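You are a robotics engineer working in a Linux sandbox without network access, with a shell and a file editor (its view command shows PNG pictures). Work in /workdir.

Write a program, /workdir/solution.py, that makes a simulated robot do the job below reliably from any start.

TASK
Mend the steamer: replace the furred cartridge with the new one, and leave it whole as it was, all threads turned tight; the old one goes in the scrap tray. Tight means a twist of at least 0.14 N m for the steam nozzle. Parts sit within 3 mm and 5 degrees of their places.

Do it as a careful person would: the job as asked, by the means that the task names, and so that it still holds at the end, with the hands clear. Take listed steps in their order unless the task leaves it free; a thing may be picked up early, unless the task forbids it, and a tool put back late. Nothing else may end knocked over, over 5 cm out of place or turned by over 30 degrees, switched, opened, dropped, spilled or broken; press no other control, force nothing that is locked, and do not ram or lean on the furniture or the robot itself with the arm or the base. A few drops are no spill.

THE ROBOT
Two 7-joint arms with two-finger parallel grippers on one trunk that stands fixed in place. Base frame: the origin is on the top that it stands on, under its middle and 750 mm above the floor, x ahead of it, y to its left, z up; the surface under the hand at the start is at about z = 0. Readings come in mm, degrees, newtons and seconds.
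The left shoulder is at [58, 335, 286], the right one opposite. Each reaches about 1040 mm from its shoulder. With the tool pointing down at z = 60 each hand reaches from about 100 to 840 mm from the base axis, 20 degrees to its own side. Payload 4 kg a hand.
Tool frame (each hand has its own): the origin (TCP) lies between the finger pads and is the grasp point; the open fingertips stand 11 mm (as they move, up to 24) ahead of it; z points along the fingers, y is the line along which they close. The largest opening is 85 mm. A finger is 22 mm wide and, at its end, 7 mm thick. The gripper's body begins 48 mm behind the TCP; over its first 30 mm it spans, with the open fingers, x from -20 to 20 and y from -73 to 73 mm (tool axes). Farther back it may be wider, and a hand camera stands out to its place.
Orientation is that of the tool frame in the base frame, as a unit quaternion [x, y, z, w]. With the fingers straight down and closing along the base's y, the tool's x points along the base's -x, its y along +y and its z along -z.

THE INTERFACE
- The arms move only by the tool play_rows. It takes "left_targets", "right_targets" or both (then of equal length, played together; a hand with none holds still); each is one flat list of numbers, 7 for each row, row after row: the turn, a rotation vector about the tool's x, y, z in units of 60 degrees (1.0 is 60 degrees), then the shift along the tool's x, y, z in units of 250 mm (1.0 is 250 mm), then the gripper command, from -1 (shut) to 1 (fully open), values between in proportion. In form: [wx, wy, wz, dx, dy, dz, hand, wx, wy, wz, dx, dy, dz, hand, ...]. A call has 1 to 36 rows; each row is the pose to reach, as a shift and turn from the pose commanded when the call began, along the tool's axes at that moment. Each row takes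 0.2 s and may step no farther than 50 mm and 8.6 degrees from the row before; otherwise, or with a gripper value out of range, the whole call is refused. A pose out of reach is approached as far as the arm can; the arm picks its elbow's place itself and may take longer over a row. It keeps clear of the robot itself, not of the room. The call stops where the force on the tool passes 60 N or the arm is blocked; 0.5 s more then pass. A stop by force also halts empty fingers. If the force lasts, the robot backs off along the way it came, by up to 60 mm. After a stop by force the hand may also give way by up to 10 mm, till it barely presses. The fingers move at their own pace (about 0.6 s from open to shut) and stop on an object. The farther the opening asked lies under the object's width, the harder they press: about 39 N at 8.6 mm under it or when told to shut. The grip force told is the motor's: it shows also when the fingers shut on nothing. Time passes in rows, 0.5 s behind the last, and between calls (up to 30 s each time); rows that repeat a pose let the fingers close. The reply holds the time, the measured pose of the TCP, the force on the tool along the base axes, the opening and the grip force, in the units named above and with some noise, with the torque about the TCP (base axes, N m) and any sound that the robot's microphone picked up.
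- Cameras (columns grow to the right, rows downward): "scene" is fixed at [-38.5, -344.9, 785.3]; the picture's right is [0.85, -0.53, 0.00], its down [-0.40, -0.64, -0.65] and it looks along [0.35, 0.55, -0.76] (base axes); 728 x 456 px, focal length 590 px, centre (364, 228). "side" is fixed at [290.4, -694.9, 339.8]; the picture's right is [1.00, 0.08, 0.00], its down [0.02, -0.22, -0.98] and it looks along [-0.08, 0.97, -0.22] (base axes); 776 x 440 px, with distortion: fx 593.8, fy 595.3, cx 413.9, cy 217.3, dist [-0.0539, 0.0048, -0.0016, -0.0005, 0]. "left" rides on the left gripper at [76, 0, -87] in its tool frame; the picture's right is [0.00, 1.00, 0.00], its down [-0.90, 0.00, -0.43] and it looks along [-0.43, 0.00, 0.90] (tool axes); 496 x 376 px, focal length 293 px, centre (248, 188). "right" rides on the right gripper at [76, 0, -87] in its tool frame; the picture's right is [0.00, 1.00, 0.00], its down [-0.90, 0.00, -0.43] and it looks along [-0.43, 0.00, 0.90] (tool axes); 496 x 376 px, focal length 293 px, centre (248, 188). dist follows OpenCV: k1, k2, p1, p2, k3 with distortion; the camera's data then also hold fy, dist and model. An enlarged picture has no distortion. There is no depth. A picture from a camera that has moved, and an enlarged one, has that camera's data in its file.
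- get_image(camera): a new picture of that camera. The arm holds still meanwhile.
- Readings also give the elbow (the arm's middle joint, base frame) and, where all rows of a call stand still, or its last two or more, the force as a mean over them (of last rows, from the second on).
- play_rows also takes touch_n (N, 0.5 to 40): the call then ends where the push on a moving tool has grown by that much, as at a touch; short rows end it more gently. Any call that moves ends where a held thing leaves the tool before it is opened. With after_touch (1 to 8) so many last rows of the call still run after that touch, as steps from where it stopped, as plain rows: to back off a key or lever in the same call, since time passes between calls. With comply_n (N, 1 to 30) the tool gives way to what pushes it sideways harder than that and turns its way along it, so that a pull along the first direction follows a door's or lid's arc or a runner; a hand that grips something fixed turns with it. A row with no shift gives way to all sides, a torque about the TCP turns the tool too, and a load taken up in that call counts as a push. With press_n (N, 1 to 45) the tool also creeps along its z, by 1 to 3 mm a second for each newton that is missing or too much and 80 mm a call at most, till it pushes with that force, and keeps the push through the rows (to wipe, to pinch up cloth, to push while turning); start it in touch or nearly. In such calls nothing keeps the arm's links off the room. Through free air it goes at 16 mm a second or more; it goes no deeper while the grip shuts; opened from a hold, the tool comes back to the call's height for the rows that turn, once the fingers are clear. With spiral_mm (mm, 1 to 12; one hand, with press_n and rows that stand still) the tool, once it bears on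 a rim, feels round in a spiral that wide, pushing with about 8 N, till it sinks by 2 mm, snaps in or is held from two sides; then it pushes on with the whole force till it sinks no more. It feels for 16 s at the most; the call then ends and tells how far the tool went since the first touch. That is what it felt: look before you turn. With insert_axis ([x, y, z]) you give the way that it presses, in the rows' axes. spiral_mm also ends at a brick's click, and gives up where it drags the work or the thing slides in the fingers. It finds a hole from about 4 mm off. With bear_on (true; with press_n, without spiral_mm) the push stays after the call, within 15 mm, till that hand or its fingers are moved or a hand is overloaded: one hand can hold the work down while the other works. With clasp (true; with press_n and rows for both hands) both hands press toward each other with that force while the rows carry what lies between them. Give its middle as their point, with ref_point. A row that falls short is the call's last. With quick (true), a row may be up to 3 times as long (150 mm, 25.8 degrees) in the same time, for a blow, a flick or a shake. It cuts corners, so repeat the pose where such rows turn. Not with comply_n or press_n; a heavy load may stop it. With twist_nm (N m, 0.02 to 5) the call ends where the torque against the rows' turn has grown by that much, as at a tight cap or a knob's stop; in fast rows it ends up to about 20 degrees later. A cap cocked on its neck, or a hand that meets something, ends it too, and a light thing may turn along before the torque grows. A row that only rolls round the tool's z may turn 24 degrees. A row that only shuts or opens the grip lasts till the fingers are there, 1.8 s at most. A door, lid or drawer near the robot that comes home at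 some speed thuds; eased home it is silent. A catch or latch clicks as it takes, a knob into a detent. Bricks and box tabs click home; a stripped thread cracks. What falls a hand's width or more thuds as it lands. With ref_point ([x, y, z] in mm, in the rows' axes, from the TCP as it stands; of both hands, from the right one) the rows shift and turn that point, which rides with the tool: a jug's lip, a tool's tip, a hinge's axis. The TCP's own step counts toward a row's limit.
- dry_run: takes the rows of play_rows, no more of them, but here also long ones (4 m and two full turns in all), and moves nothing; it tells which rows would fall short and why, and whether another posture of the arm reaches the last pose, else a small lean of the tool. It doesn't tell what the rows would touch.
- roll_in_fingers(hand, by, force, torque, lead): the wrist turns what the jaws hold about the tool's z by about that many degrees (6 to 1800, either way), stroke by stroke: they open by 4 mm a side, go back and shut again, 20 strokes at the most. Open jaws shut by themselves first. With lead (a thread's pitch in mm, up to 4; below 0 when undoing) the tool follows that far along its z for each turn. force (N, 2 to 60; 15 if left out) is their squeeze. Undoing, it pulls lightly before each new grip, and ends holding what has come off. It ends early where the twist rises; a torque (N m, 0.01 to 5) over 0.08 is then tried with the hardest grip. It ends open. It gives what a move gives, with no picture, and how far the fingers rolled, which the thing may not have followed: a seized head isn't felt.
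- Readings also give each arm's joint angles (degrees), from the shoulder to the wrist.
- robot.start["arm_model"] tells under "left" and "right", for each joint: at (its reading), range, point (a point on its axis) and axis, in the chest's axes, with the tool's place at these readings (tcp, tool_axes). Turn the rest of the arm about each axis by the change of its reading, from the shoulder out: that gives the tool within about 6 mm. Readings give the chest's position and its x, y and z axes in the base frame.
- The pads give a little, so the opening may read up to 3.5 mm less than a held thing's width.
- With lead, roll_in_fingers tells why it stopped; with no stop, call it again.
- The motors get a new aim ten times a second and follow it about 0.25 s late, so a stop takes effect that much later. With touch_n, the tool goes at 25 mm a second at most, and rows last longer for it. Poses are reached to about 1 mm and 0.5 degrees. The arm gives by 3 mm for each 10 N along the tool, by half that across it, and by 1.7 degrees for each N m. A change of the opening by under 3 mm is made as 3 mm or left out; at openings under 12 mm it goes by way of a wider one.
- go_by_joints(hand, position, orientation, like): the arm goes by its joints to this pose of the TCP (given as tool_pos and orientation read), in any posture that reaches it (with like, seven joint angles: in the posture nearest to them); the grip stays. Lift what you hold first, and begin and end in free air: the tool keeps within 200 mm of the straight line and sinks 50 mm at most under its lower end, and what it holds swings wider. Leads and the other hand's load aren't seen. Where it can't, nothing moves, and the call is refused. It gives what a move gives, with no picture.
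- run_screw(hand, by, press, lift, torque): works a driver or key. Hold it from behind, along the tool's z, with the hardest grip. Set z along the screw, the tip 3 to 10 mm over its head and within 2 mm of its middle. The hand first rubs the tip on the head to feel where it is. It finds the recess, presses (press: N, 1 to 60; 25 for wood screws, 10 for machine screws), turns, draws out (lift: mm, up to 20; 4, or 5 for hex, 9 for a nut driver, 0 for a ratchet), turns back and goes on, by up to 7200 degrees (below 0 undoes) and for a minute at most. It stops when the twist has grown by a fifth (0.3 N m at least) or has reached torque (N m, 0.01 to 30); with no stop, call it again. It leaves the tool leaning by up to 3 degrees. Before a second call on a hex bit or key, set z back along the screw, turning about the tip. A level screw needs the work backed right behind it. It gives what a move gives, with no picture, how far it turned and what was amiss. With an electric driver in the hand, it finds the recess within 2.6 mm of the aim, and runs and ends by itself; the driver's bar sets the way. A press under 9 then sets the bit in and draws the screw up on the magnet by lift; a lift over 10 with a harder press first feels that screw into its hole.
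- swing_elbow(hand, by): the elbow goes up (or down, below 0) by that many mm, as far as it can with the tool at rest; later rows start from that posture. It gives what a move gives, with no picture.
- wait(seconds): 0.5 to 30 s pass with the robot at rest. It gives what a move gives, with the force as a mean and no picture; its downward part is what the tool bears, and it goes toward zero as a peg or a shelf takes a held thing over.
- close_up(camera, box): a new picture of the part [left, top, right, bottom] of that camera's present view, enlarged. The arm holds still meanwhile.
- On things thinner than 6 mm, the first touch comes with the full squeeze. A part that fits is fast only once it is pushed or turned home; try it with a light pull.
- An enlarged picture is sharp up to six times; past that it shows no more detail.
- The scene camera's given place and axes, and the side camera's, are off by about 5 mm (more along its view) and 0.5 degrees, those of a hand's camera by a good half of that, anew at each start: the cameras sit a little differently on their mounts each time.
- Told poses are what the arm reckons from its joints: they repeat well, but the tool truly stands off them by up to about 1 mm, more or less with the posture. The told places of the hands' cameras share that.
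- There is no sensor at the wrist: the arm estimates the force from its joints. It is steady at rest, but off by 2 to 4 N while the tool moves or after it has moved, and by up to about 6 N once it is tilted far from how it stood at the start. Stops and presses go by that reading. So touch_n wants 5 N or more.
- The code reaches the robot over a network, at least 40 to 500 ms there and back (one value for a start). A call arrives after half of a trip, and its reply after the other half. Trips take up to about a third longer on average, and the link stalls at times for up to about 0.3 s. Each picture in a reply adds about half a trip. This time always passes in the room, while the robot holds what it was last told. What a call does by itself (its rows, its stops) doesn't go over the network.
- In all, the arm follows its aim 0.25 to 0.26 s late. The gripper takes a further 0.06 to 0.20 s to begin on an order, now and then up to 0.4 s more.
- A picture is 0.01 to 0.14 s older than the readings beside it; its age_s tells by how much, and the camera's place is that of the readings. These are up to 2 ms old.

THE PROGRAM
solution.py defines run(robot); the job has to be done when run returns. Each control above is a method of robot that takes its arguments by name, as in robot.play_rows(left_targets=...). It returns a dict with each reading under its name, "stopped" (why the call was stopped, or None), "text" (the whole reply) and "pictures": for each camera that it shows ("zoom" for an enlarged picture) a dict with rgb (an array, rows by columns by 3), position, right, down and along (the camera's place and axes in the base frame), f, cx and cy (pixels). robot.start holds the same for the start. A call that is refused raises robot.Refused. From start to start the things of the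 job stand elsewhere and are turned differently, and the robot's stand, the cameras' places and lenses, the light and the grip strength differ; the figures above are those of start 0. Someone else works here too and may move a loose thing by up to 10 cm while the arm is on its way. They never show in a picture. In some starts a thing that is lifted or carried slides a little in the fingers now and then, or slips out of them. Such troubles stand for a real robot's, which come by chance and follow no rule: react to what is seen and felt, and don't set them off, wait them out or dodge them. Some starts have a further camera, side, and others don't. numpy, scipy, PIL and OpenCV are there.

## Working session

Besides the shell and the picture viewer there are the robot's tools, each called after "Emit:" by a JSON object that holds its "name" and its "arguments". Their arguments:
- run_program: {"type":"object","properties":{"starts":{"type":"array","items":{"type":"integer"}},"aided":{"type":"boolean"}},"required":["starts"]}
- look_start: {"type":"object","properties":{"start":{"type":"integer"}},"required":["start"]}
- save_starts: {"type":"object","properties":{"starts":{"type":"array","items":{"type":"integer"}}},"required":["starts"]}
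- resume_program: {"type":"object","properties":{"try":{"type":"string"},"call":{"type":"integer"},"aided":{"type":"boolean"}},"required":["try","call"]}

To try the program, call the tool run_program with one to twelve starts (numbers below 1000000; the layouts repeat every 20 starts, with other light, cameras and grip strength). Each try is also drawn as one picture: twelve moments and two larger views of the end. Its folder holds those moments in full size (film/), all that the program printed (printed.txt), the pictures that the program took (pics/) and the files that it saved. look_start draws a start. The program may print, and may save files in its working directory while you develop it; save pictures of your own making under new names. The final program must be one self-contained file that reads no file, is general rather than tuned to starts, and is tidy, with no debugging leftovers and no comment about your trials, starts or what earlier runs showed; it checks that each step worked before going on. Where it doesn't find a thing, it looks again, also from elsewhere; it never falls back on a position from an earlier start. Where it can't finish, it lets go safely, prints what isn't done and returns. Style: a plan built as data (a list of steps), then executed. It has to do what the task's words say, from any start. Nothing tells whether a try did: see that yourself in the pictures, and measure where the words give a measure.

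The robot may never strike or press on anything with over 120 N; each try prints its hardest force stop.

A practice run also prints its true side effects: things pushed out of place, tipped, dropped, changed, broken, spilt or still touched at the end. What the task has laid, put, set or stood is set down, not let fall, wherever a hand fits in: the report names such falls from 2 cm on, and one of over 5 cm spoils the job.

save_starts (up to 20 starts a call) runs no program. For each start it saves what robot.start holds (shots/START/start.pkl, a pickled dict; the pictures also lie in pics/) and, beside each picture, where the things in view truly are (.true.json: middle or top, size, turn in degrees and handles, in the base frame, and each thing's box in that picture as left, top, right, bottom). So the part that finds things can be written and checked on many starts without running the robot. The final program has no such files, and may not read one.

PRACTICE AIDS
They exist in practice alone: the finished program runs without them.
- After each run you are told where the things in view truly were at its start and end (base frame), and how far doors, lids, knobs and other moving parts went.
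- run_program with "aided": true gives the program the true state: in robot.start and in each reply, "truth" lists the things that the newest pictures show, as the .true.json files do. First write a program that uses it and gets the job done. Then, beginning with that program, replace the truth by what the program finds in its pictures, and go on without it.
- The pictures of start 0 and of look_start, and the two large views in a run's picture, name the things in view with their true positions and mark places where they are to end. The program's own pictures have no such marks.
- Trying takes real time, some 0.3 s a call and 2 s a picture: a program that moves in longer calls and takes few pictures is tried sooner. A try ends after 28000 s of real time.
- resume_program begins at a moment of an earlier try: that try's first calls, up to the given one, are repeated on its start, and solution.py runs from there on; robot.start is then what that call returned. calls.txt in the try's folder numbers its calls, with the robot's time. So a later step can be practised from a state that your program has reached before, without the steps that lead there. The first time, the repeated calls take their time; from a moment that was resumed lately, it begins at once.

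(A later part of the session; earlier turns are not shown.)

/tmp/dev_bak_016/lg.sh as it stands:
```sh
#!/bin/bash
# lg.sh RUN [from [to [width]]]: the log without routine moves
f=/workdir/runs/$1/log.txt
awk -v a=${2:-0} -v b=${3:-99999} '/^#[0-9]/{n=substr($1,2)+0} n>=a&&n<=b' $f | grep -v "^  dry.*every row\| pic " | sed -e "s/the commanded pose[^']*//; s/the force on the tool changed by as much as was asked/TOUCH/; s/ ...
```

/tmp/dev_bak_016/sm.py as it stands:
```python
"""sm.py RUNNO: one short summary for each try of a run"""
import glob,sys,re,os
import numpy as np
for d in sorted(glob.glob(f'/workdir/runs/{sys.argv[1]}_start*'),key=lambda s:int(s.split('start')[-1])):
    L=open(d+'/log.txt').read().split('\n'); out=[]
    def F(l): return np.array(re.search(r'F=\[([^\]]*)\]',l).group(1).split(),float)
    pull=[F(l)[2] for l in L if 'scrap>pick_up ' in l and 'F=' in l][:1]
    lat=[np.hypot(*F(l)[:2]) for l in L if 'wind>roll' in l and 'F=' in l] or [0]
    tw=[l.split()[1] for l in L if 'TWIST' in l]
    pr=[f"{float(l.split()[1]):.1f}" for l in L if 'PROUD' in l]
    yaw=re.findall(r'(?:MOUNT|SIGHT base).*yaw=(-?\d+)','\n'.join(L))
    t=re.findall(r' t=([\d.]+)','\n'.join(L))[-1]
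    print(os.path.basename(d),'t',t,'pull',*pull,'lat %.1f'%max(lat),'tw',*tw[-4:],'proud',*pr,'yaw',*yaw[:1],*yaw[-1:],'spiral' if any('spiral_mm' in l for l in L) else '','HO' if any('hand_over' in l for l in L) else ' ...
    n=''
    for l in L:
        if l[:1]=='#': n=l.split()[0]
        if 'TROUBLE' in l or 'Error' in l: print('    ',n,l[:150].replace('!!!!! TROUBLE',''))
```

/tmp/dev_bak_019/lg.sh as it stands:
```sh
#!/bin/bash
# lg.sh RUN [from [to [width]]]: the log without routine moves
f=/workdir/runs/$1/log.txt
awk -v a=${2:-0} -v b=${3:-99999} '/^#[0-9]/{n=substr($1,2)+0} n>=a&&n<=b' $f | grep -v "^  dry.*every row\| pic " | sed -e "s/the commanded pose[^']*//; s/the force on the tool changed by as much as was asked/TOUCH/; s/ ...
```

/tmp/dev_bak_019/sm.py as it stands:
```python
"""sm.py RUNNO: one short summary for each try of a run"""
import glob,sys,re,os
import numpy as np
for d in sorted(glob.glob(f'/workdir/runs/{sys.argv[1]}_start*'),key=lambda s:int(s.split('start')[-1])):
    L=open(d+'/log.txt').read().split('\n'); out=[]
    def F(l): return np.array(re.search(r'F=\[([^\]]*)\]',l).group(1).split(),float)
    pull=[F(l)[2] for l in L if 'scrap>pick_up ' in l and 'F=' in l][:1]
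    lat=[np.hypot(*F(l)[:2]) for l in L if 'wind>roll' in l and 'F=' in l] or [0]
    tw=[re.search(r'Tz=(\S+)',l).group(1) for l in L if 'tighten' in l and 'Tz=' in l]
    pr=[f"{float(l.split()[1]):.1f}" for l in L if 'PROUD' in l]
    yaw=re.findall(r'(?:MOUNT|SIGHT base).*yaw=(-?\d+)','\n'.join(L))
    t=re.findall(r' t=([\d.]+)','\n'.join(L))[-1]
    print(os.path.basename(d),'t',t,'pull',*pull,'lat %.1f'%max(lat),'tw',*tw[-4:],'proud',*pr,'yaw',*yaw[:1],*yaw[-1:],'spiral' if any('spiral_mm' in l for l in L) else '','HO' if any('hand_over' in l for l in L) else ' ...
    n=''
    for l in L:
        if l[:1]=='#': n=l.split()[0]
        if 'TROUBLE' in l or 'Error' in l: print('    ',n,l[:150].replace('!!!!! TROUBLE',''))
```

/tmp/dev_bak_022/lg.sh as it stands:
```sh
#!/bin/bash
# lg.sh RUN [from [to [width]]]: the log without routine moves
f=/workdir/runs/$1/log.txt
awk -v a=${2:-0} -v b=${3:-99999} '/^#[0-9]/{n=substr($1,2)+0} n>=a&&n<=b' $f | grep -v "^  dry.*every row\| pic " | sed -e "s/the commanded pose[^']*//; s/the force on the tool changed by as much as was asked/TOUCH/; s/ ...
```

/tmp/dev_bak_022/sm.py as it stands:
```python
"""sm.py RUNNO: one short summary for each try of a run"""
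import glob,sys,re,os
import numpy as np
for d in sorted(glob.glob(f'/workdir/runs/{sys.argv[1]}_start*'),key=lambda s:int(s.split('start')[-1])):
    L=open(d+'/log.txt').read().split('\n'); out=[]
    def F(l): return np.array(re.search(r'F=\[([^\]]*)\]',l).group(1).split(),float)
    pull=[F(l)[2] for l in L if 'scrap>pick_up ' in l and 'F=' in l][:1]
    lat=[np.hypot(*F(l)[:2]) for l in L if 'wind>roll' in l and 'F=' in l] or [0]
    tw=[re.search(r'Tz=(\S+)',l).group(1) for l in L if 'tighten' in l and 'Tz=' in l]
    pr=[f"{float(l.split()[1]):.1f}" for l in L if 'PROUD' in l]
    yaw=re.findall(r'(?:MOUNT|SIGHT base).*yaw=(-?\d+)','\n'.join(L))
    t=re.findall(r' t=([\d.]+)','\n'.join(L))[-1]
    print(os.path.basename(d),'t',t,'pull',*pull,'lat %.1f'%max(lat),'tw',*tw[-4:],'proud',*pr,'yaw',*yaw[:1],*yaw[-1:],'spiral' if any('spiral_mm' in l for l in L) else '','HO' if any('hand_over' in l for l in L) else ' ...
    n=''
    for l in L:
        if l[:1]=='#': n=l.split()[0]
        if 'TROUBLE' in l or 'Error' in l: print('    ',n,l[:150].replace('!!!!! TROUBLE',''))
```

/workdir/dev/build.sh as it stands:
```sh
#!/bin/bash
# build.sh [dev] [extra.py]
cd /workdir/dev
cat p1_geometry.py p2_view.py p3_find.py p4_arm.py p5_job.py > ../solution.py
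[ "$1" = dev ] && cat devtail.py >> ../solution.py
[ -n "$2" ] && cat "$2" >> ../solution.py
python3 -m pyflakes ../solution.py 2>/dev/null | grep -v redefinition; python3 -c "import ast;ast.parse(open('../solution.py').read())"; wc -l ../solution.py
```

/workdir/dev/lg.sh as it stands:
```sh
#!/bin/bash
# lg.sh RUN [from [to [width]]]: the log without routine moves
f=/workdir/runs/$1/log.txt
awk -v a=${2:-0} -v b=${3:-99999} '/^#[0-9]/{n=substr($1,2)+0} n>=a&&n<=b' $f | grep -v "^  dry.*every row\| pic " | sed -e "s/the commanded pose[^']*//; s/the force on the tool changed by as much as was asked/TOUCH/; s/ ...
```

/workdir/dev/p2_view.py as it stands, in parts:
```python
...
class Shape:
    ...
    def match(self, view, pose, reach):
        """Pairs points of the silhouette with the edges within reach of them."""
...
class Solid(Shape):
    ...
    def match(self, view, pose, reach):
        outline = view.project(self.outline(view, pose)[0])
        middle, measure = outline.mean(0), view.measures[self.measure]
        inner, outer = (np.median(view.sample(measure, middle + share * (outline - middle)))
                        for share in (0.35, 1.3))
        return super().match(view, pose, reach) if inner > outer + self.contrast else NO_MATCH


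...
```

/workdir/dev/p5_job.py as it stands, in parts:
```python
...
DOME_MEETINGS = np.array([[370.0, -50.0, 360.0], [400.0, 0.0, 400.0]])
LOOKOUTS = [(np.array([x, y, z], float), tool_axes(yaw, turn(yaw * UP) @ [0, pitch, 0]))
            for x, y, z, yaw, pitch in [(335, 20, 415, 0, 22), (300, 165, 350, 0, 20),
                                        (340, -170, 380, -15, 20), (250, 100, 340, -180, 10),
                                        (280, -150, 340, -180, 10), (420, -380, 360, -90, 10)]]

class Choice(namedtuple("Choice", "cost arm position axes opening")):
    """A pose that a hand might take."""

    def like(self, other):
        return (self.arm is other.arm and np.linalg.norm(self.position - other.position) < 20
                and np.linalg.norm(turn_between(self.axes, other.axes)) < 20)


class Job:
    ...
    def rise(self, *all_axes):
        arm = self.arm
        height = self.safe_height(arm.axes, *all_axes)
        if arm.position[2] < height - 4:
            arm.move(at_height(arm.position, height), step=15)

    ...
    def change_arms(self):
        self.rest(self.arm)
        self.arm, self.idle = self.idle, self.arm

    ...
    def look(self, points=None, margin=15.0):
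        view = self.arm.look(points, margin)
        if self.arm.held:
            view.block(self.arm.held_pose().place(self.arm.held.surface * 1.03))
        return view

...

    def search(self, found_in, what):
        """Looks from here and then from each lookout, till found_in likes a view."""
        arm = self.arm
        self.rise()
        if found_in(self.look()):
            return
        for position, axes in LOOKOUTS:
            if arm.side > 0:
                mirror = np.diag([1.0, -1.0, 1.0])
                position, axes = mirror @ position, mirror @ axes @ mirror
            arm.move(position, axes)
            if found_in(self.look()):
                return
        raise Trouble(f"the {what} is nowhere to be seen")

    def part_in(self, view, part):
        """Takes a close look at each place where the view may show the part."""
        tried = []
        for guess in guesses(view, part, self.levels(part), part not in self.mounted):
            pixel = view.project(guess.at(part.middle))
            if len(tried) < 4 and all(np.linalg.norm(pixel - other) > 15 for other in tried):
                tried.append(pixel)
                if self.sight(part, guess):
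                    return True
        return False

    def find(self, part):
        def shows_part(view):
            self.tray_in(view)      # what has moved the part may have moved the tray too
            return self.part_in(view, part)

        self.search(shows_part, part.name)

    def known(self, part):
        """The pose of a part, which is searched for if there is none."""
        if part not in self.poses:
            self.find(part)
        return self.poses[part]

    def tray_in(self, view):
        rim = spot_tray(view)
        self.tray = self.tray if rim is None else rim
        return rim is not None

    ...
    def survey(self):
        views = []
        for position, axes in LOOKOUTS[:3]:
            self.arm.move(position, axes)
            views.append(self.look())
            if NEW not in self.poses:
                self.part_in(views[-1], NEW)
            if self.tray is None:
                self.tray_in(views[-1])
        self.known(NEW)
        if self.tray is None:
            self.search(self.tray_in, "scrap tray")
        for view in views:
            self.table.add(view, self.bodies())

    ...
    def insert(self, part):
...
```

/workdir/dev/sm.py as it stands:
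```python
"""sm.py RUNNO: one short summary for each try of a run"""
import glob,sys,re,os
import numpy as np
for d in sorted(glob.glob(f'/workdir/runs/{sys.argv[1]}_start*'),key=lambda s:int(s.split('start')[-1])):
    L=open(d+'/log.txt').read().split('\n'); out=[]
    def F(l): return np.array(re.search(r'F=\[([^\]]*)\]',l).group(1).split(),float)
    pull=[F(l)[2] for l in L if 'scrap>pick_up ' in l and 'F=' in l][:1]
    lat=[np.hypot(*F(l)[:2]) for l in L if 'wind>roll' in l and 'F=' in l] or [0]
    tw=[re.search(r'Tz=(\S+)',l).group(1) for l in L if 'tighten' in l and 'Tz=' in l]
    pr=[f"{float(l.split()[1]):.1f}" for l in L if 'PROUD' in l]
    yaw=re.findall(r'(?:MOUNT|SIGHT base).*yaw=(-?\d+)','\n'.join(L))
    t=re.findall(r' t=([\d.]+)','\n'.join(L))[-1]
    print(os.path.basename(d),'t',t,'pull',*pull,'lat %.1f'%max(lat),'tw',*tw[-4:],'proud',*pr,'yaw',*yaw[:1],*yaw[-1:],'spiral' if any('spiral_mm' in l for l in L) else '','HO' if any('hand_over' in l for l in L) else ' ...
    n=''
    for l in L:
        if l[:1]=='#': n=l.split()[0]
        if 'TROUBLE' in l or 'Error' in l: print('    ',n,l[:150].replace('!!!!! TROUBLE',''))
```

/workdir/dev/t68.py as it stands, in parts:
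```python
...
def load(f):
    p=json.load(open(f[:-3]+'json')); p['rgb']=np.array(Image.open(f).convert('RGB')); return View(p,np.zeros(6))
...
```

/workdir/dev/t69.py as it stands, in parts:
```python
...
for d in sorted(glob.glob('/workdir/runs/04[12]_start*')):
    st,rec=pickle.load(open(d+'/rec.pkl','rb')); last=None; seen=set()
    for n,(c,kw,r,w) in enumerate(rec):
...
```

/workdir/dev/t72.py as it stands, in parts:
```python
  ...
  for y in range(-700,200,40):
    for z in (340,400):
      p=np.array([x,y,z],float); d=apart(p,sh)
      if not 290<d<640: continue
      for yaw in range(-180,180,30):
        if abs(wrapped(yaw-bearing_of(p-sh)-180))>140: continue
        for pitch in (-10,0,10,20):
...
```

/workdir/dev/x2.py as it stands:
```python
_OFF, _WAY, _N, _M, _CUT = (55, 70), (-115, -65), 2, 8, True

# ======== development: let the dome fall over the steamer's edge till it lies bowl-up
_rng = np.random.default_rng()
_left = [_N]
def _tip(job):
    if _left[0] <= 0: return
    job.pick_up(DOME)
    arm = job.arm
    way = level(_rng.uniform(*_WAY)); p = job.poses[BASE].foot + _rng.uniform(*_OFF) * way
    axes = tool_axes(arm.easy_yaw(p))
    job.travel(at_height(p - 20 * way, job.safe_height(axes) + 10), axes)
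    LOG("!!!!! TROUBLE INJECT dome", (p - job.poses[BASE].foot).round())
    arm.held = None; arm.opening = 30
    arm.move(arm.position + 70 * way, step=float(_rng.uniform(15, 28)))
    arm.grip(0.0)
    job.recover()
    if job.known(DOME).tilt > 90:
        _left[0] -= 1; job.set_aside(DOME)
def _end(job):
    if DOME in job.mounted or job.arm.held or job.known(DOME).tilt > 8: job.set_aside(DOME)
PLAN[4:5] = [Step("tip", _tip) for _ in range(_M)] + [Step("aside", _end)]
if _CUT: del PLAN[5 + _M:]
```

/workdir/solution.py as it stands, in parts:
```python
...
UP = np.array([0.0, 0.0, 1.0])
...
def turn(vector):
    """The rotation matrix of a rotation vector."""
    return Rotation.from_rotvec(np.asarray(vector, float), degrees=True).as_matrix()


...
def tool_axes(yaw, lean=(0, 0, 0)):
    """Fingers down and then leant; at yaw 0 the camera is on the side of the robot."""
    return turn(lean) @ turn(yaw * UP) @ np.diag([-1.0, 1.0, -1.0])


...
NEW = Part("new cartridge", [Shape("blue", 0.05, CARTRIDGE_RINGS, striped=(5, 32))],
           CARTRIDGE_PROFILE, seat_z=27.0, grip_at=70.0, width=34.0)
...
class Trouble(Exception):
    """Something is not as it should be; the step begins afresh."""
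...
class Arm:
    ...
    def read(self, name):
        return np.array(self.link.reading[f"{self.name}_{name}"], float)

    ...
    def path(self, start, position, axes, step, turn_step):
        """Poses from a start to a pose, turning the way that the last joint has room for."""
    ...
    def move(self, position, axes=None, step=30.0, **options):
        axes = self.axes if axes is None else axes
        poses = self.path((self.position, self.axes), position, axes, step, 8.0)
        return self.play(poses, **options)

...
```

```bash
cd /workdir/dev; sed -i 's/if not 290<d<640: continue/if not 300<d<620 or (y>-560 and x<200) or x>530: continue/; s/>140: continue/>125: continue/; s/for z in (340,400)/for z in (400,)/' t72.py; python3 t72.py; grep -h "dry .*search\|known>find>search r" ../runs/042_start44/log.txt | head -7 | cut -c1-200
```

```text
right only 0.3144251296126868
both 0.4559316864897835
(400, -380, 400, 90, -10) 0.7
(200, 180, 400, -30, 0) 0.84
(520, -220, 400, -180, -10) 0.94
(160, -620, 400, 30, -10) 0.98
(200, 140, 400, 0, 10) 0.99
(160, -620, 400, 90, -10) 0.99
#92 known>find>search r t=170.0 p=[334.8  20.2 415.2] e=[-0.2  0.2  0.2] y=0 l=[-0.23 22.15] F=[ 0.8 -0.7  0.7] Tz=-0.01 w=56.4 q7=110  
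#98 known>find>search r t=179.5 p=[299.7 165.7 348.9] e=[-0.3  0.7 -1.1] y=-0 l=[-0.23 20.28] F=[ 0.8 -0.8  0.7] Tz=0.08 w=56.4 q7=104  
#104 known>find>search r t=192.5 p=[ 339.8 -170.4  380.2] e=[-0.2 -0.4  0.2] y=-15 l=[ 5.21 19.05] F=[0.2 1.5 1.3] Tz=0.05 w=56.4 q7=121  
#111 known>find>search r t=208.5 p=[249.8 100.7 339.6] e=[-0.2  0.7 -0.4] y=180 l=[ 0.   -9.98] F=[-0.1 -2.  -2.1] Tz=0.07 w=56.4 q7=-83  
#117 known>find>search r t=219.2 p=[ 279.6 -150.2  340. ] e=[-0.4 -0.2  0. ] y=-180 l=[ 0.24 -9.98] F=[ 0.6 -0.8  0.5] Tz=-0.03 w=56.4 q7=-44  
#123 known>find>search r t=229.8 p=[ 419.3 -380.6  359.3] e=[-0.7 -0.6 -0.7] y=-90 l=[10.06  0.02] F=[-0.6  1.7  0.4] Tz=-0.11 w=56.4 q7=112  
#211 known>find>search r t=400.1 p=[335.2  20.6 414.6] e=[ 0.2  0.6 -0.4] y=0 l=[-0.14 22.01] F=[-0.5 -0.3 -1.5] Tz=-0.09 w=56.4 q7=108  
```

```bash
cd /workdir/dev; python3 - <<'EOF'
s=open('p5_job.py').read()
a=s.index("LOOKOUTS = ["); b=s.index("\n\n\nclass Choice")
s=s[:a]+'''LOOKOUTS = [(335, 20, 415, 0, 22), (300, 165, 350, 0, 20), (340, -170, 380, -15, 20),
            (250, 100, 340, -180, 10), (280, -150, 340, -180, 10), (420, -380, 360, -90, 10),
            (400, -380, 400, 90, -10), (180, -620, 400, 30, -10), (510, -220, 400, -180, -10),
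            (200, 180, 400, -30, 0)]    # x, y, z, yaw and pitch of the right hand'''+s[b:]
old=s[s.index("    def search(self"):s.index("    def part_in(")]
new='''    def lookouts(self):
        """Takes the hand at work from lookout to lookout, and gives the view from each."""
        mirror = -self.arm.side
        for x, y, z, yaw, pitch in LOOKOUTS:
            lean = turn(mirror * yaw * UP) @ [0, pitch, 0]
            self.arm.move(np.array([x, mirror * y, z], float), tool_axes(mirror * yaw, lean))
            yield self.look()

    def search(self, found_in, what):
        """Looks from here and then from each lookout, till found_in likes a view."""
        self.rise()
        if not found_in(self.look()) and not any(map(found_in, self.lookouts())):
            if not self.arm.held:
                self.change_arms()      # so that the next attempt looks from the other side
            raise Trouble(f"the {what} is nowhere to be seen")

'''
s=s.replace(old,new)
old=s[s.index("        for position, axes in LOOKOUTS[:3]:"):s.index("        self.known(NEW)\n        if self.tray")]
new='''        for view in itertools.islice(self.lookouts(), 3):
            views.append(view)
            if NEW not in self.poses:
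                self.part_in(view, NEW)
            if self.tray is None:
                self.tray_in(view)
'''
s=s.replace(old,new)
open('p5_job.py','w').write(s)
EOF
python3 - <<'EOF'
import sys; sys.path.insert(0,'/workdir')
from solution import *
M=np.diag([1.,-1,1])
for yaw,pitch in[(-15,20),(90,-10)]:
    R=tool_axes(yaw,turn(yaw*UP)@[0,pitch,0]); print(np.abs(M@R@M-tool_axes(-yaw,turn(-yaw*UP)@[0,pitch,0])).max())
EOF
grep -n LOOKOUTS p*.py; ./build.sh dev x2.py
```

```text
0.0
0.0
p5_job.py:18:LOOKOUTS = [(335, 20, 415, 0, 22), (300, 165, 350, 0, 20), (340, -170, 380, -15, 20),
p5_job.py:193:        for x, y, z, yaw, pitch in LOOKOUTS:
1786 ../solution.py
```

Emit:
{"name": "run_program", "arguments": {"starts": [47,44,55,58], "aided": true}}

```text
start 47: the program ran to its end; ended at 936 s after 509 calls; force stops 0; side effects: cap brush was pushed out of place; picture: runs/043_start47/film.png
truly, at the start (base frame, mm): cap steamer middle [295.0, -56.0, 36.0], turned -73.0 degrees; new cartridge middle [192.0, 238.0, 43.0], turned 153.0 degrees; steam dome middle [295.0, -56.0, 105.0], turned -73.0 degrees; scrap tray top [377.0, 274.0, 4.0], turned -96.0 degrees; cap steamer leaflet middle [558.0, -30.0, 133.0], turned -96.0 degrees; scrap tray middle [377.0, 274.0, 15.0], turned -96.0 degrees; spray bottle trigger middle [587.0, -451.0, 225.0], turned to -0.0 degrees (shut 0.0, open 20.0); cartridge board middle [231.0, 222.0, 12.0], turned -64.0 degrees; box lid middle [263.0, 508.0, 100.0], turned -88.0 degrees; baseball cap middle [294.0, 505.0, 74.0], its own corners [[165.0, 584.0, 38.0], [165.0, 441.0, 27.0], [373.0, 430.0, 60.0], [370.0, 566.0, 82.0]], 71% lying open; storage box middle [263.0, 508.0, 50.0], turned -88.0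 degrees; baseball cap middle [272.0, 514.0, 49.0], its own corners [[123.0, 580.0, 15.0], [133.0, 430.0, 13.0], [343.0, 438.0, 15.0], [400.0, 607.0, 62.0]], 68% lying open
truly, at the end (base frame, mm): cap steamer middle [295.0, -56.0, 36.0], turned -73.0 degrees; new cartridge middle [192.0, 238.0, 43.0], turned 153.0 degrees; steam nozzle middle [295.0, -56.0, 86.0], turned -73.0 degrees; steam dome middle [350.0, -311.0, 53.0], turned 95.0 degrees; scrap tray top [377.0, 274.0, 4.0], turned -96.0 degrees; sponge middle [390.0, -485.0, 16.0]; spray bottle trigger middle [587.0, -451.0, 225.0], turned to -0.0 degrees (shut 0.0, open 20.0); cap brush middle [183.0, -487.0, 16.0], turned -16.0 degrees; box lid middle [263.0, 508.0, 100.0], turned -88.0 degrees; spray bottle middle [600.0, -485.0, 135.0], turned -70.0 degrees; baseball cap middle [294.0, 505.0, 74.0], its own corners [[165.0, 584.0, 38.0], [165.0, 441.0, 27.0], [373.0, 430.0, 60.0], [370.0, 566.0, 82.0]], 71% lying open; cap steamer leaflet middle [558.0, -30.0, 133.0], turned -96.0 degrees; storage box middle [263.0, 508.0, 50.0], turned -88.0 degrees; baseball cap middle [272.0, 514.0, 49.0], its own corners [[123.0, 580.0, 15.0], [133.0, 430.0, 13.0], [343.0, 438.0, 15.0], [400.0, 607.0, 62.0]], 68% lying open; lid of the empty box middle [495.0, -665.0, 100.0], turned -92.0 degrees; empty storage box middle [495.0, -665.0, 50.0], turned -92.0 degrees
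truly, parts that move: spray bottle trigger turns from 0 (shut) to 20 (open) degrees: -0 at the start, -0 to -0 on the way, -0 at the end; lint roller roll turns from 0 (shut) to 360 (open) degrees: 0 at the start, 0 to 0 on the way, 0 at the end
tip: the dome has slipped out of the fingers
tip: the dome is nowhere to be seen
tip: the dome is nowhere to be seen
The steamer is mended.

start 44: the program ran to its end; ended at 1221 s after 612 calls; force stops 0; side effects: none; picture: runs/043_start44/film.png
truly, at the start (base frame, mm): cap steamer middle [313.0, -14.0, 36.0], turned -54.0 degrees; new cartridge middle [256.0, 244.0, 43.0], turned 20.0 degrees; steam dome middle [313.0, -14.0, 105.0], turned -54.0 degrees; scrap tray top [368.0, 268.0, 4.0], turned -85.0 degrees; scrap tray middle [368.0, 268.0, 15.0], turned -85.0 degrees; cap steamer leaflet middle [569.0, 14.0, 133.0], turned -88.0 degrees; box lid middle [263.0, 508.0, 100.0], turned -88.0 degrees; cartridge board middle [224.0, 216.0, 12.0], turned -93.0 degrees; spray bottle trigger middle [587.0, -451.0, 225.0], turned to -0.0 degrees (shut 0.0, open 20.0); baseball cap middle [294.0, 505.0, 74.0], its own corners [[165.0, 584.0, 38.0], [165.0, 441.0, 27.0], [373.0, 430.0, 60.0], [370.0, 566.0, 82.0]], 71% lying open; storage box middle [263.0, 508.0, 50.0], turned -88.0 degrees; baseball cap middle [272.0, 514.0, 49.0], its own corners [[123.0, 580.0, 15.0], [133.0, 430.0, 13.0], [343.0, 438.0, 15.0], [400.0, 607.0, 62.0]], 68% lying open; spray bottle middle [600.0, -485.0, 135.0], turned -70.0 degrees
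truly, at the end (base frame, mm): cap steamer middle [313.0, -14.0, 36.0], turned -54.0 degrees; new cartridge middle [256.0, 244.0, 43.0], turned 20.0 degrees; steam nozzle middle [313.0, -14.0, 86.0], turned -54.0 degrees; steam dome middle [279.0, -241.0, 53.0], turned -138.0 degrees; scrap tray top [368.0, 268.0, 4.0], turned -85.0 degrees; cap brush middle [209.0, -428.0, 16.0], turned -62.0 degrees; lid of the empty box middle [495.0, -665.0, 100.0], turned -92.0 degrees; sponge middle [390.0, -485.0, 16.0]; spray bottle trigger middle [587.0, -451.0, 225.0], turned to -0.0 degrees (shut 0.0, open 20.0); lint roller roll middle [222.0, -607.0, 26.0], turned to 0.0 degrees (shut 0.0, open 360.0); lint roller middle [215.0, -658.0, 26.0], turned 82.0 degrees; cap steamer leaflet middle [570.0, 14.0, 133.0], turned -88.0 degrees; empty storage box middle [495.0, -665.0, 50.0], turned -92.0 degrees; spray bottle middle [600.0, -485.0, 135.0], turned -70.0 degrees
truly, parts that move: spray bottle trigger turns from 0 (shut) to 20 (open) degrees: -0 at the start, -0 to -0 on the way, -0 at the end; lint roller roll turns from 0 (shut) to 360 (open) degrees: 0 at the start, 0 to 0 on the way, 0 at the end
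tip: the dome is nowhere to be seen
tip: the dome is nowhere to be seen
The steamer is mended.

start 55: the program ran to its end; ended at 508 s after 304 calls; force stops 0; side effects: none; picture: runs/043_start55/film.png
truly, at the start (base frame, mm): cap steamer middle [250.0, -19.0, 36.0], turned -52.0 degrees; new cartridge middle [169.0, 238.0, 35.0], turned -91.0 degrees; steam dome middle [250.0, -19.0, 105.0], turned -52.0 degrees; scrap tray top [349.0, 267.0, 4.0], turned -82.0 degrees; cap steamer leaflet middle [555.0, 10.0, 133.0], turned -92.0 degrees; scrap tray middle [349.0, 267.0, 15.0], turned -82.0 degrees; box lid middle [263.0, 508.0, 100.0], turned -88.0 degrees; spray bottle trigger middle [587.0, -451.0, 225.0], turned to -0.0 degrees (shut 0.0, open 20.0); baseball cap middle [294.0, 505.0, 74.0], its own corners [[165.0, 584.0, 38.0], [165.0, 441.0, 27.0], [373.0, 430.0, 60.0], [370.0, 566.0, 82.0]], 71% lying open; cartridge board middle [230.0, 206.0, 12.0], turned -98.0 degrees; storage box middle [263.0, 508.0, 50.0], turned -88.0 degrees; baseball cap middle [272.0, 514.0, 49.0], its own corners [[123.0, 580.0, 15.0], [133.0, 430.0, 13.0], [343.0, 438.0, 15.0], [400.0, 607.0, 62.0]], 68% lying open
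truly, at the end (base frame, mm): cap steamer middle [250.0, -19.0, 36.0], turned -52.0 degrees; new cartridge middle [169.0, 238.0, 35.0], turned -91.0 degrees; steam nozzle middle [250.0, -19.0, 86.0], turned -52.0 degrees; steam dome middle [329.0, -239.0, 53.0], turned 36.0 degrees; scrap tray top [349.0, 267.0, 4.0], turned -82.0 degrees; cap brush middle [200.0, -443.0, 16.0], turned -40.0 degrees; sponge middle [390.0, -485.0, 16.0]; box lid middle [263.0, 508.0, 100.0], turned -88.0 degrees; spray bottle trigger middle [587.0, -451.0, 225.0], turned to -0.0 degrees (shut 0.0, open 20.0); baseball cap middle [294.0, 505.0, 74.0], its own corners [[165.0, 584.0, 38.0], [165.0, 441.0, 27.0], [373.0, 430.0, 60.0], [370.0, 566.0, 82.0]], 71% lying open; cap steamer leaflet middle [555.0, 10.0, 133.0], turned -92.0 degrees; spray bottle middle [600.0, -485.0, 135.0], turned -70.0 degrees; storage box middle [263.0, 508.0, 50.0], turned -88.0 degrees; baseball cap middle [272.0, 514.0, 49.0], its own corners [[123.0, 580.0, 15.0], [133.0, 430.0, 13.0], [343.0, 438.0, 15.0], [400.0, 607.0, 62.0]], 68% lying open; lint roller roll middle [222.0, -607.0, 26.0], turned to 0.0 degrees (shut 0.0, open 360.0); lid of the empty box middle [495.0, -665.0, 100.0], turned -92.0 degrees
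truly, parts that move: spray bottle trigger turns from 0 (shut) to 20 (open) degrees: -0 at the start, -0 to -0 on the way, -0 at the end; lint roller roll turns from 0 (shut) to 360 (open) degrees: 0 at the start, 0 to 0 on the way, 0 at the end
The steamer is mended.

start 58: the program ran to its end; ended at 455 s after 297 calls; force stops 0; side effects: none; picture: runs/043_start58/film.png
truly, at the start (base frame, mm): cap steamer middle [245.0, -17.0, 36.0], turned -77.0 degrees; new cartridge middle [254.0, 120.0, 17.0], turned 38.0 degrees; steam dome middle [245.0, -17.0, 105.0], turned -77.0 degrees; scrap tray top [307.0, 303.0, 4.0], turned -73.0 degrees; cap steamer leaflet middle [569.0, -20.0, 133.0], turned -95.0 degrees; scrap tray middle [307.0, 303.0, 15.0], turned -73.0 degrees; spray bottle trigger middle [587.0, -451.0, 225.0], turned to -0.0 degrees (shut 0.0, open 20.0); box lid middle [263.0, 508.0, 100.0], turned -88.0 degrees; cartridge board middle [168.0, 169.0, 12.0], turned -53.0 degrees; baseball cap middle [294.0, 505.0, 74.0], its own corners [[165.0, 584.0, 38.0], [165.0, 441.0, 27.0], [373.0, 430.0, 60.0], [370.0, 566.0, 82.0]], 71% lying open; storage box middle [263.0, 508.0, 50.0], turned -88.0 degrees; baseball cap middle [272.0, 514.0, 49.0], its own corners [[123.0, 580.0, 15.0], [133.0, 430.0, 13.0], [343.0, 438.0, 15.0], [400.0, 607.0, 62.0]], 68% lying open; spray bottle middle [600.0, -485.0, 135.0], turned -70.0 degrees
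truly, at the end (base frame, mm): cap steamer middle [245.0, -17.0, 36.0], turned -77.0 degrees; new cartridge middle [254.0, 120.0, 17.0], turned 38.0 degrees; steam nozzle middle [245.0, -17.0, 86.0], turned -77.0 degrees; steam dome middle [351.0, -288.0, 53.0], turned -157.0 degrees; scrap tray top [307.0, 303.0, 4.0], turned -73.0 degrees; sponge middle [390.0, -485.0, 16.0]; cap brush middle [205.0, -434.0, 16.0], turned -49.0 degrees; spray bottle trigger middle [587.0, -451.0, 225.0], turned to -0.0 degrees (shut 0.0, open 20.0); box lid middle [263.0, 508.0, 100.0], turned -88.0 degrees; spray bottle middle [600.0, -485.0, 135.0], turned -70.0 degrees; baseball cap middle [294.0, 505.0, 74.0], its own corners [[165.0, 584.0, 38.0], [165.0, 441.0, 27.0], [373.0, 430.0, 60.0], [370.0, 566.0, 82.0]], 71% lying open; lint roller roll middle [222.0, -607.0, 26.0], turned to 0.0 degrees (shut 0.0, open 360.0); storage box middle [263.0, 508.0, 50.0], turned -88.0 degrees; baseball cap middle [272.0, 514.0, 49.0], its own corners [[123.0, 580.0, 15.0], [133.0, 430.0, 13.0], [343.0, 438.0, 15.0], [400.0, 607.0, 62.0]], 68% lying open; cap steamer leaflet middle [569.0, -20.0, 133.0], turned -95.0 degrees; lid of the empty box middle [495.0, -665.0, 100.0], turned -92.0 degrees
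truly, parts that move: spray bottle trigger turns from 0 (shut) to 20 (open) degrees: -0 at the start, -0 to -0 on the way, -0 at the end; lint roller roll turns from 0 (shut) to 360 (open) degrees: 0 at the start, 0 to 0 on the way, 0 at the end
tip: the dome has slipped out of the fingers
tip: the dome has slipped out of the fingers
The steamer is mended.
```

```bash
cd /workdir/dev; python3 sm.py 043 | cut -c1-170; cat > t73.py <<'EOF'
"""when did a bystander move? t73.py RUN name"""
import pickle,sys,glob,numpy as np
for d in sorted(glob.glob(f'/workdir/runs/{sys.argv[1]}*')):
    st,rec=pickle.load(open(d+'/rec.pkl','rb')); last=None; ln=0; dome=None
    for n,(c,kw,r,w) in enumerate(rec):
        for x in r.get('truth') or []:
            if x['name']=='steam dome' and 'centre' in x: dome=(x['centre'],x['tilt'])
        for x in r.get('truth') or []:
            if x['name']==sys.argv[2] and 'centre' in x:
                if last is not None and np.linalg.norm(np.subtract(last,x['centre']))>2:
                    print(d[-11:],last,'->',x['centre'],'between',ln,rec[ln][3][-40:],'and',n,w[-40:],'dome',dome)
                last,ln=x['centre'],n
EOF
python3 t73.py 043 "cap brush"; python3 t73.py 042 "cap brush"
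```

```text
043_start44 t 1220.4 pull lat 0.0 tw proud yaw -54 -54  HO pop thud thud
     #63  INJECT dome [ 20. -52.   0.]
     #161  INJECT dome [  3. -61.   0.]
     #182  INJECT dome [ 25. -54.   0.]
     #257  the dome is nowhere to be seen
     #292  INJECT dome [ 22. -64.   0.]
     #314  INJECT dome [ 11. -67.   0.]
     #334  INJECT dome [-11. -69.   0.]
     #352  INJECT dome [-15. -56.   0.]
     #427  the dome is nowhere to be seen
     #508  INJECT dome [ 14. -56.   0.]
     #528  INJECT dome [  5. -60.   0.]
043_start47 t 935.4 pull lat 0.0 tw proud yaw -73 -73  HO pop thud thud
     #60  the dome has slipped out of the fingers
     #75  INJECT dome [ -1. -66.   0.]
     #93  INJECT dome [  5. -59.   0.]
     #185  INJECT dome [-23. -64.   0.]
     #206  INJECT dome [ 20. -64.   0.]
     #281  the dome is nowhere to be seen
     #316  INJECT dome [ 28. -63.   0.]
     #392  the dome is nowhere to be seen
     #428  INJECT dome [-16. -56.   0.]
     #449  INJECT dome [ -7. -64.   0.]
043_start55 t 508.2 pull lat 0.0 tw proud yaw -52 -52  HO pop thud
     #65  INJECT dome [ 13. -60.   0.]
     #83  INJECT dome [  7. -56.   0.]
     #101  INJECT dome [-23. -65.   0.]
     #121  INJECT dome [ -9. -58.   0.]
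     #184  INJECT dome [ -4. -62.   0.]
043_start58 t 455.0 pull lat 0.0 tw proud yaw -77 -77  HO pop thud
     #67  INJECT dome [ -1. -68.   0.]
     #129  INJECT dome [ -9. -69.   0.]
     #150  INJECT dome [  2. -68.   0.]
     #169  the dome has slipped out of the fingers
     #185  the dome has slipped out of the fingers
     #203  INJECT dome [  1. -57.   0.]
043_start47 [209.0, -428.0, 16.0] -> [205.0, -439.0, 16.0] between 446 travel and 447  dome ([245.0, -334.0, 52.0], 143)
043_start47 [205.0, -439.0, 16.0] -> [183.0, -487.0, 16.0] between 447  and 448 grip dome ([297.0, -306.0, 48.0], 138)
043_start55 [209.0, -428.0, 16.0] -> [200.0, -443.0, 16.0] between 181 pick_up>lift>rise and 183  dome ([237.0, -318.0, 48.0], 138)
043_start58 [209.0, -428.0, 16.0] -> [205.0, -434.0, 16.0] between 66  and 67 grip dome ([299.0, -284.0, 48.0], 138)
042_start52 [209.0, -428.0, 16.0] -> [180.0, -480.0, 16.0] between 254 travel and 255  dome ([305.0, -336.0, 48.0], 138)
```

```bash
cd /workdir/dev; cat > t74.py <<'EOF'
import re,sys
L=open(f'/workdir/runs/{sys.argv[1]}/log.txt').read().split('\n'); a,b=int(sys.argv[2]),int(sys.argv[3]); n=0; qs=[]; tr=''
for l in L:
    m=re.match(r'#(\d+)',l)
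    if m: n=int(m.group(1))
    if not a<=n<=b: continue
    if 'SIGHT' in l:
        qs.append(l.split()[2][0]+l.split()[5]); tr=l[l.find('TRUE'):]
    elif ('lookouts' in l and 'p=' in l) or 'TROUBLE' in l or 'CHOICE' in l:
        print('     ',*qs); qs=[]; print(re.sub(r' F=.*','',re.sub(r'\S*>','',l))[:130])
print(qs,tr)
EOF
python3 t74.py 043_start44 183 275; python3 t74.py 043_start47 207 300 | tail -32
```

```text
      F0.24 F0.29 F0.12 F0.36
#192 lookouts l t=368.0 p=[335.  -19.8 414.8] e=[ 0.   0.2 -0.2] y=-0 l=[-0.07 22.26]
      F0.28 F0.25 F0.13 F0.1
#198 lookouts l t=377.9 p=[ 299.9 -165.3  349.7] e=[-0.1 -0.3 -0.3] y=-0 l=[ 0.16 19.92]
      F0.29 F0.17 F0.14 F0.07
#204 lookouts l t=388.1 p=[339.7 170.7 381. ] e=[-0.3  0.7  1. ] y=15 l=[-5.33 19.4 ]
      F0.28 F0.3 F0.25 F0.14
#211 lookouts l t=405.3 p=[ 250.  -100.3  339.3] e=[ 0.  -0.3 -0.7] y=-180 l=[ 0.24 -9.98]
      F0.26 F0.27 F0.19 F0.38
#217 lookouts l t=418.4 p=[279.8 150.6 339.8] e=[-0.2  0.6 -0.2] y=180 l=[ 0.   -9.87]
      F0.3 F0.24 F0.17 F0.31
#223 lookouts l t=432.5 p=[420.3 380.4 360.1] e=[0.3 0.4 0.1] y=90 l=[-9.98 -0.07]
      F0.13 F0.25 F0.22 F0.23
#230 lookouts l t=446.6 p=[400.4 379.9 400. ] e=[ 0.4 -0.1  0. ] y=-90 l=[-10.22   0.01]
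      F0.33 F0.3 F0.27 F0.3
#236 lookouts l t=459.5 p=[180.  620.3 400. ] e=[0.  0.3 0. ] y=-30 l=[-4.86 -8.79]
      F0.2 F0.14 F0.34 F0.26
#243 lookouts l t=473.8 p=[510.5 220.  399.7] e=[ 0.5  0.  -0.3] y=-180 l=[ 0.1 10.1]
      F0.23 F0.31 F0.0 F0.27
#249 lookouts l t=486.6 p=[ 200.2 -180.8  401. ] e=[ 0.2 -0.8  1. ] y=30 l=[ 0. -0.]
      F0.34 F0.25 F0.39 F0.27
!!!!! TROUBLE the dome is nowhere to be seen
      T1.0
   CHOICE take the dome right -13.0 [ 505.56 -250.05  109.02] opening 29.0 tilt 8
['T0.98', 'T0.9'] TRUE c=[439.0, -273.0, 48.0] tilt=138 yaw=-134.0
      F0.3 F0.23 F0.32 F0.17
#216 lookouts l t=382.0 p=[335.4 -19.8 414.5] e=[ 0.4  0.2 -0.5] y=-0 l=[-0.55 21.9 ]
      F0.15 F0.17 F0.13 F0.26
#222 lookouts l t=390.5 p=[ 299.7 -164.5  349.6] e=[-0.3  0.5 -0.4] y=-0 l=[ 0.02 20.04]
      F0.25 F0.25 F0.17 F0.15
#228 lookouts l t=397.9 p=[339.6 171.1 379.9] e=[-0.4  1.1 -0.1] y=15 l=[-5.3  19.04]
      F0.28 F0.3 F0.36 F0.22
#235 lookouts l t=414.1 p=[249.6 -99.9 339.7] e=[-0.4  0.1 -0.3] y=-180 l=[  0.02 -10.21]
      F0.25 F0.25 F0.25 F0.1
#241 lookouts l t=424.1 p=[280.2 150.4 340.1] e=[0.2 0.4 0.1] y=180 l=[-0.11 -9.87]
      F0.25 F0.25 F0.29 F0.0
#247 lookouts l t=435.6 p=[421.2 379.9 360.1] e=[ 1.2 -0.1  0.1] y=90 l=[-9.98  0.1 ]
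      F0.31 F0.25 F0.24 F0.28
#254 lookouts l t=451.0 p=[400.5 380.1 400.1] e=[0.5 0.1 0.1] y=-90 l=[-9.74 -0.01]
      F0.39 F0.26 F0.17 F0.33
#260 lookouts l t=462.4 p=[179.4 620.5 400.2] e=[-0.6  0.5  0.2] y=-30 l=[-4.85 -8.8 ]
      F0.18 F0.25 F0.17 F0.14
#267 lookouts l t=476.0 p=[509.8 219.9 399.9] e=[-0.2 -0.1 -0.1] y=180 l=[0.01 9.76]
      F0.29 F0.23 F0.22 F0.34
#273 lookouts l t=488.4 p=[ 199.5 -180.6  399.6] e=[-0.5 -0.6 -0.4] y=30 l=[0.3 0.2]
      F0.31 F0.19 F0.33 F0.25
!!!!! TROUBLE the dome is nowhere to be seen
      T1.0
   CHOICE take the dome right -13.0 [ 452.93 -309.26  111.14] opening 29.0 tilt 8
['T0.99', 'T0.83'] TRUE c=[388.0, -332.0, 48.0] tilt=138 yaw=155.0
```

```bash
cd /workdir/dev; ./lg.sh 043_start58 155 188 190; ./lg.sh 043_start47 57 64 190
```

```text
 SIGHT dome True 5 0.23 0.86 [242.67 -87.98 95.28] tilt=36.6 TRUE c=[244.0, -87.0, 95.0] tilt=37 yaw=20.0
===== tip
 dry choose>reaches right hand would fall short: row 5 (row 5: joint 4 at its end (1 is at the shoulder); short by 60.0 mm and 0.0 degrees; no clear posture reaches the l
 dry choose>reaches right hand would fall short: row 6 (row 6: joint 4 at its end (1 is at the shoulder); short by 60.0 mm and 0.0 degrees; no clear posture reaches the l
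 dry choose>reaches right hand would fall short: row 4, 6 (row 4: joint 4 at its end (1 is at the shoulder); short by 5.0 mm and 2.0 degrees; no clear posture reaches the
 CHOICE take the dome right -9.5 [ 243.06 -119.44 144.57] opening 49.0 tilt 20
#161 line_up>travel r t=230.7 p=[ 248.8 -143.4 210. ] e=[ 0.16 -0.74 -0.37] y=-107 l=[19.32 4.7 ] F=[ 0.1 -2.3 -0.4] Tz=0.02 w=49.7 q7=70 
 SIGHT dome True 1 0.93 0.93 [243.22 -87.93 95.62] tilt=36.6 TRUE c=[244.0, -87.0, 95.0] tilt=37 yaw=20.0
#163 pick_up>grasp r t=231.7 p=[ 249.4 -142.9 211.4] e=[ 0.35 -0.29 0.68] y=-107 l=[19.14 4.74] F=[ 0. -2.3 -1.2] Tz=-0.01 w=49.7 q7=69 
#164 grasp>feel r t=235.1 p=[ 243.5 -119.5 144.9] e=[-0.04 -0.11 -0.01] y=-107 l=[19.53 4.63] F=[-0.6 -1. -0.8] Tz=0.08 w=49.7 q7=74 {'touch_n': 10.0} 
 SIGHT dome True 1 0.91 0.91 [243.45 -87.88 95.57] tilt=36.5 TRUE c=[244.0, -87.0, 95.0] tilt=37 yaw=20.0
#166 shut_on>grip r t=236.4 p=[ 243.7 -119.6 145. ] e=[ 0.17 -0.19 0.09] y=-107 l=[19.5 4.47] F=[-0.3 -1.2 -0.9] Tz=0.09 w=26.4 q7=74 
#167 pick_up>lift r t=238.6 p=[ 243.1 -124.4 160.7] e=[-0.3 0.02 0.6 ] y=-107 l=[19.42 4.37] F=[-0.3 -1.5 -3.1] Tz=0.01 w=26.4 q7=72 
#168 pick_up>lift r t=241.3 p=[ 243. -137.8 202.2] e=[-0.04 0.41 0.32] y=-107 l=[19.35 4.46] F=[ 0.9 -1.8 -2.4] Tz=-0.02 w=26.4 q7=69 
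#169 lift>rise r t=242.5 p=[ 242.9 -138.6 245.7] e=[ -0.13 -0.45 -22.19] y=-107 l=[19.41 4.4 ] F=[ 1.6 -1.8 -0.2] Tz=0.05 w=0.0 q7=65 ['row4: the held thing left the tool; ']
!!!!! TROUBLE the dome has slipped out of the fingers
===== draw back
#170 recover>grip r t=243.9 p=[ 243.2 -138.6 245.5] e=[ 0.3 0. -0.2] y=-107 l=[19.51 4.44] F=[ 1.5 -1.7 -0.3] Tz=0.05 w=55.9 q7=65 
#171 recover r t=245.7 p=[ 246.1 -155.4 293.4] e=[-0.56 -0.2 0.69] y=-107 l=[19.57 4.35] F=[-1. -0.8 -0.1] Tz=0.05 w=55.9 q7=65 
===== tip
 SIGHT dome True 1 0.82 0.82 [ 242.85 -123.26 95.33] tilt=38.1 TRUE c=[243.0, -121.0, 95.0] tilt=39 yaw=20.0
 dry choose>reaches right hand would fall short: row 5 (row 5: joint 4 at its end (1 is at the shoulder); short by 48.0 mm and 0.0 degrees; no clear posture reaches the l
 dry choose>reaches right hand would fall short: row 6 (row 6: joint 4 at its end (1 is at the shoulder); short by 48.0 mm and 0.0 degrees; no clear posture reaches the l
 dry choose>reaches right hand would fall short: row 5 (row 5: joint 4 at its end (1 is at the shoulder); short by 66.0 mm and 0.0 degrees; no clear posture reaches the l
 CHOICE take the dome right -9.3 [ 244.43 -156.05 143.71] opening 49.0 tilt 22
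#178 line_up>travel r t=248.6 p=[ 251.6 -181.2 208.4] e=[-0.79 0.07 -0.12] y=-110 l=[21.2 6.75] F=[ 0.8 -1.6 0.4] Tz=0.19 w=49.2 q7=79 
 SIGHT dome True 1 0.88 0.88 [ 242.93 -122.15 95.76] tilt=38.7 TRUE c=[243.0, -121.0, 95.0] tilt=39 yaw=20.0
#180 pick_up>grasp r t=249.6 p=[ 252.3 -181.1 208.5] e=[0.05 0.41 0.22] y=-110 l=[22.08 6.55] F=[ 0.4 -1.6 0. ] Tz=0.0 w=49.2 q7=81 
#181 grasp>feel r t=253.0 p=[ 244.7 -155. 143.4] e=[ 0.29 0.52 -0.36] y=-109 l=[22.06 6.57] F=[ 0.9 -1.1 -1. ] Tz=0.18 w=49.2 q7=87 {'touch_n': 10.0} 
 SIGHT dome True 1 0.9 0.9 [ 243.27 -122.09 96.05] tilt=38.5 TRUE c=[243.0, -121.0, 95.0] tilt=39 yaw=20.0
#183 shut_on>grip r t=254.8 p=[ 244.8 -155.1 143.6] e=[ 0.32 0.29 -0.07] y=-110 l=[21.97 6.47] F=[ 0.9 -1.4 -0.5] Tz=0.16 w=26.4 q7=87 
#184 pick_up>lift r t=257.0 p=[ 245.5 -160.5 158.6] e=[ 1.01 0.17 -0.18] y=-109 l=[21.88 6.43] F=[ 0.6 -1.8 -2.6] Tz=0.01 w=26.4 q7=85 
#185 pick_up>lift r t=258.9 p=[ 245.1 -168.4 181.2] e=[ 0.6 6.78 -19.12] y=-110 l=[22.04 6.37] F=[ 0.5 -1.5 -0.6] Tz=0.03 w=0.0 q7=82 ['row7: the held thing left the tool; ']
!!!!! TROUBLE the dome has slipped out of the fingers
===== draw back
#186 recover>grip r t=260.1 p=[ 245.2 -168.6 181.4] e=[ 0.1 -0.2 0.2] y=-110 l=[22.04 6.37] F=[ 0.6 -1.5 -0.6] Tz=0.03 w=55.9 q7=82 
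#187 recover r t=261.7 p=[ 250.3 -187.3 227.4] e=[-0.21 -0.18 0.16] y=-110 l=[22.11 6.28] F=[ 0.1 -1.4 -1.4] Tz=0.05 w=55.9 q7=80 
===== tip
#57 pick_up>grasp r t=98.8 p=[295.4 -55.1 161.9] e=[ 0.2 -0.03 -0.1 ] y=-130 l=[ 0.05 -0.1 ] F=[-1.5 0.7 -0.4] Tz=-0.07 w=49.2 q7=-18 
#58 shut_on>grip r t=100.2 p=[295.3 -55.1 161.7] e=[ 0.1 -0.03 -0.3 ] y=-130 l=[ 0.05 -0.1 ] F=[-1.1 1.2 -0.5] Tz=-0.28 w=26.3 q7=-18 
#59 pick_up>lift r t=102.5 p=[294.9 -54.6 178.1] e=[-0.3 0.47 0.1 ] y=-130 l=[ 0.05 -0.1 ] F=[-0.2 1.2 -1.8] Tz=-0.01 w=26.3 q7=-18 ['heard: pop']
#60 pick_up>lift r t=104.2 p=[294.9 -55. 197. ] e=[ -0.3 0.07 -25. ] y=-130 l=[ 0.05 -0.1 ] F=[ 0.2 0.1 -0.3] Tz=-0.22 w=0.0 q7=-16 ['row5: the held thing left the tool; ']
!!!!! TROUBLE the dome has slipped out of the fingers
===== draw back
#61 recover>grip r t=105.5 p=[295.1 -54.7 197.3] e=[0.2 0.3 0.3] y=-130 l=[ 0.05 -0.1 ] F=[ 0.6 0.7 -0.5] Tz=-0.17 w=55.9 q7=-16 
#62 recover r t=107.3 p=[295.1 -55.1 247.8] e=[ 0.29 -0.06 0.8 ] y=-130 l=[ 0.1 -0.21] F=[-0.9 1.3 -0.3] Tz=0.06 w=55.9 q7=-12 
===== tip
 SIGHT dome True 1 1.0 1.0 [294.67 -55.41 105.83] tilt=0.0 TRUE c=[295.0, -56.0, 106.0] tilt=0 yaw=-72.0
 CHOICE take the dome right -14.0 [294.64 -55.39 162.83] opening 49.0 tilt 0
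```

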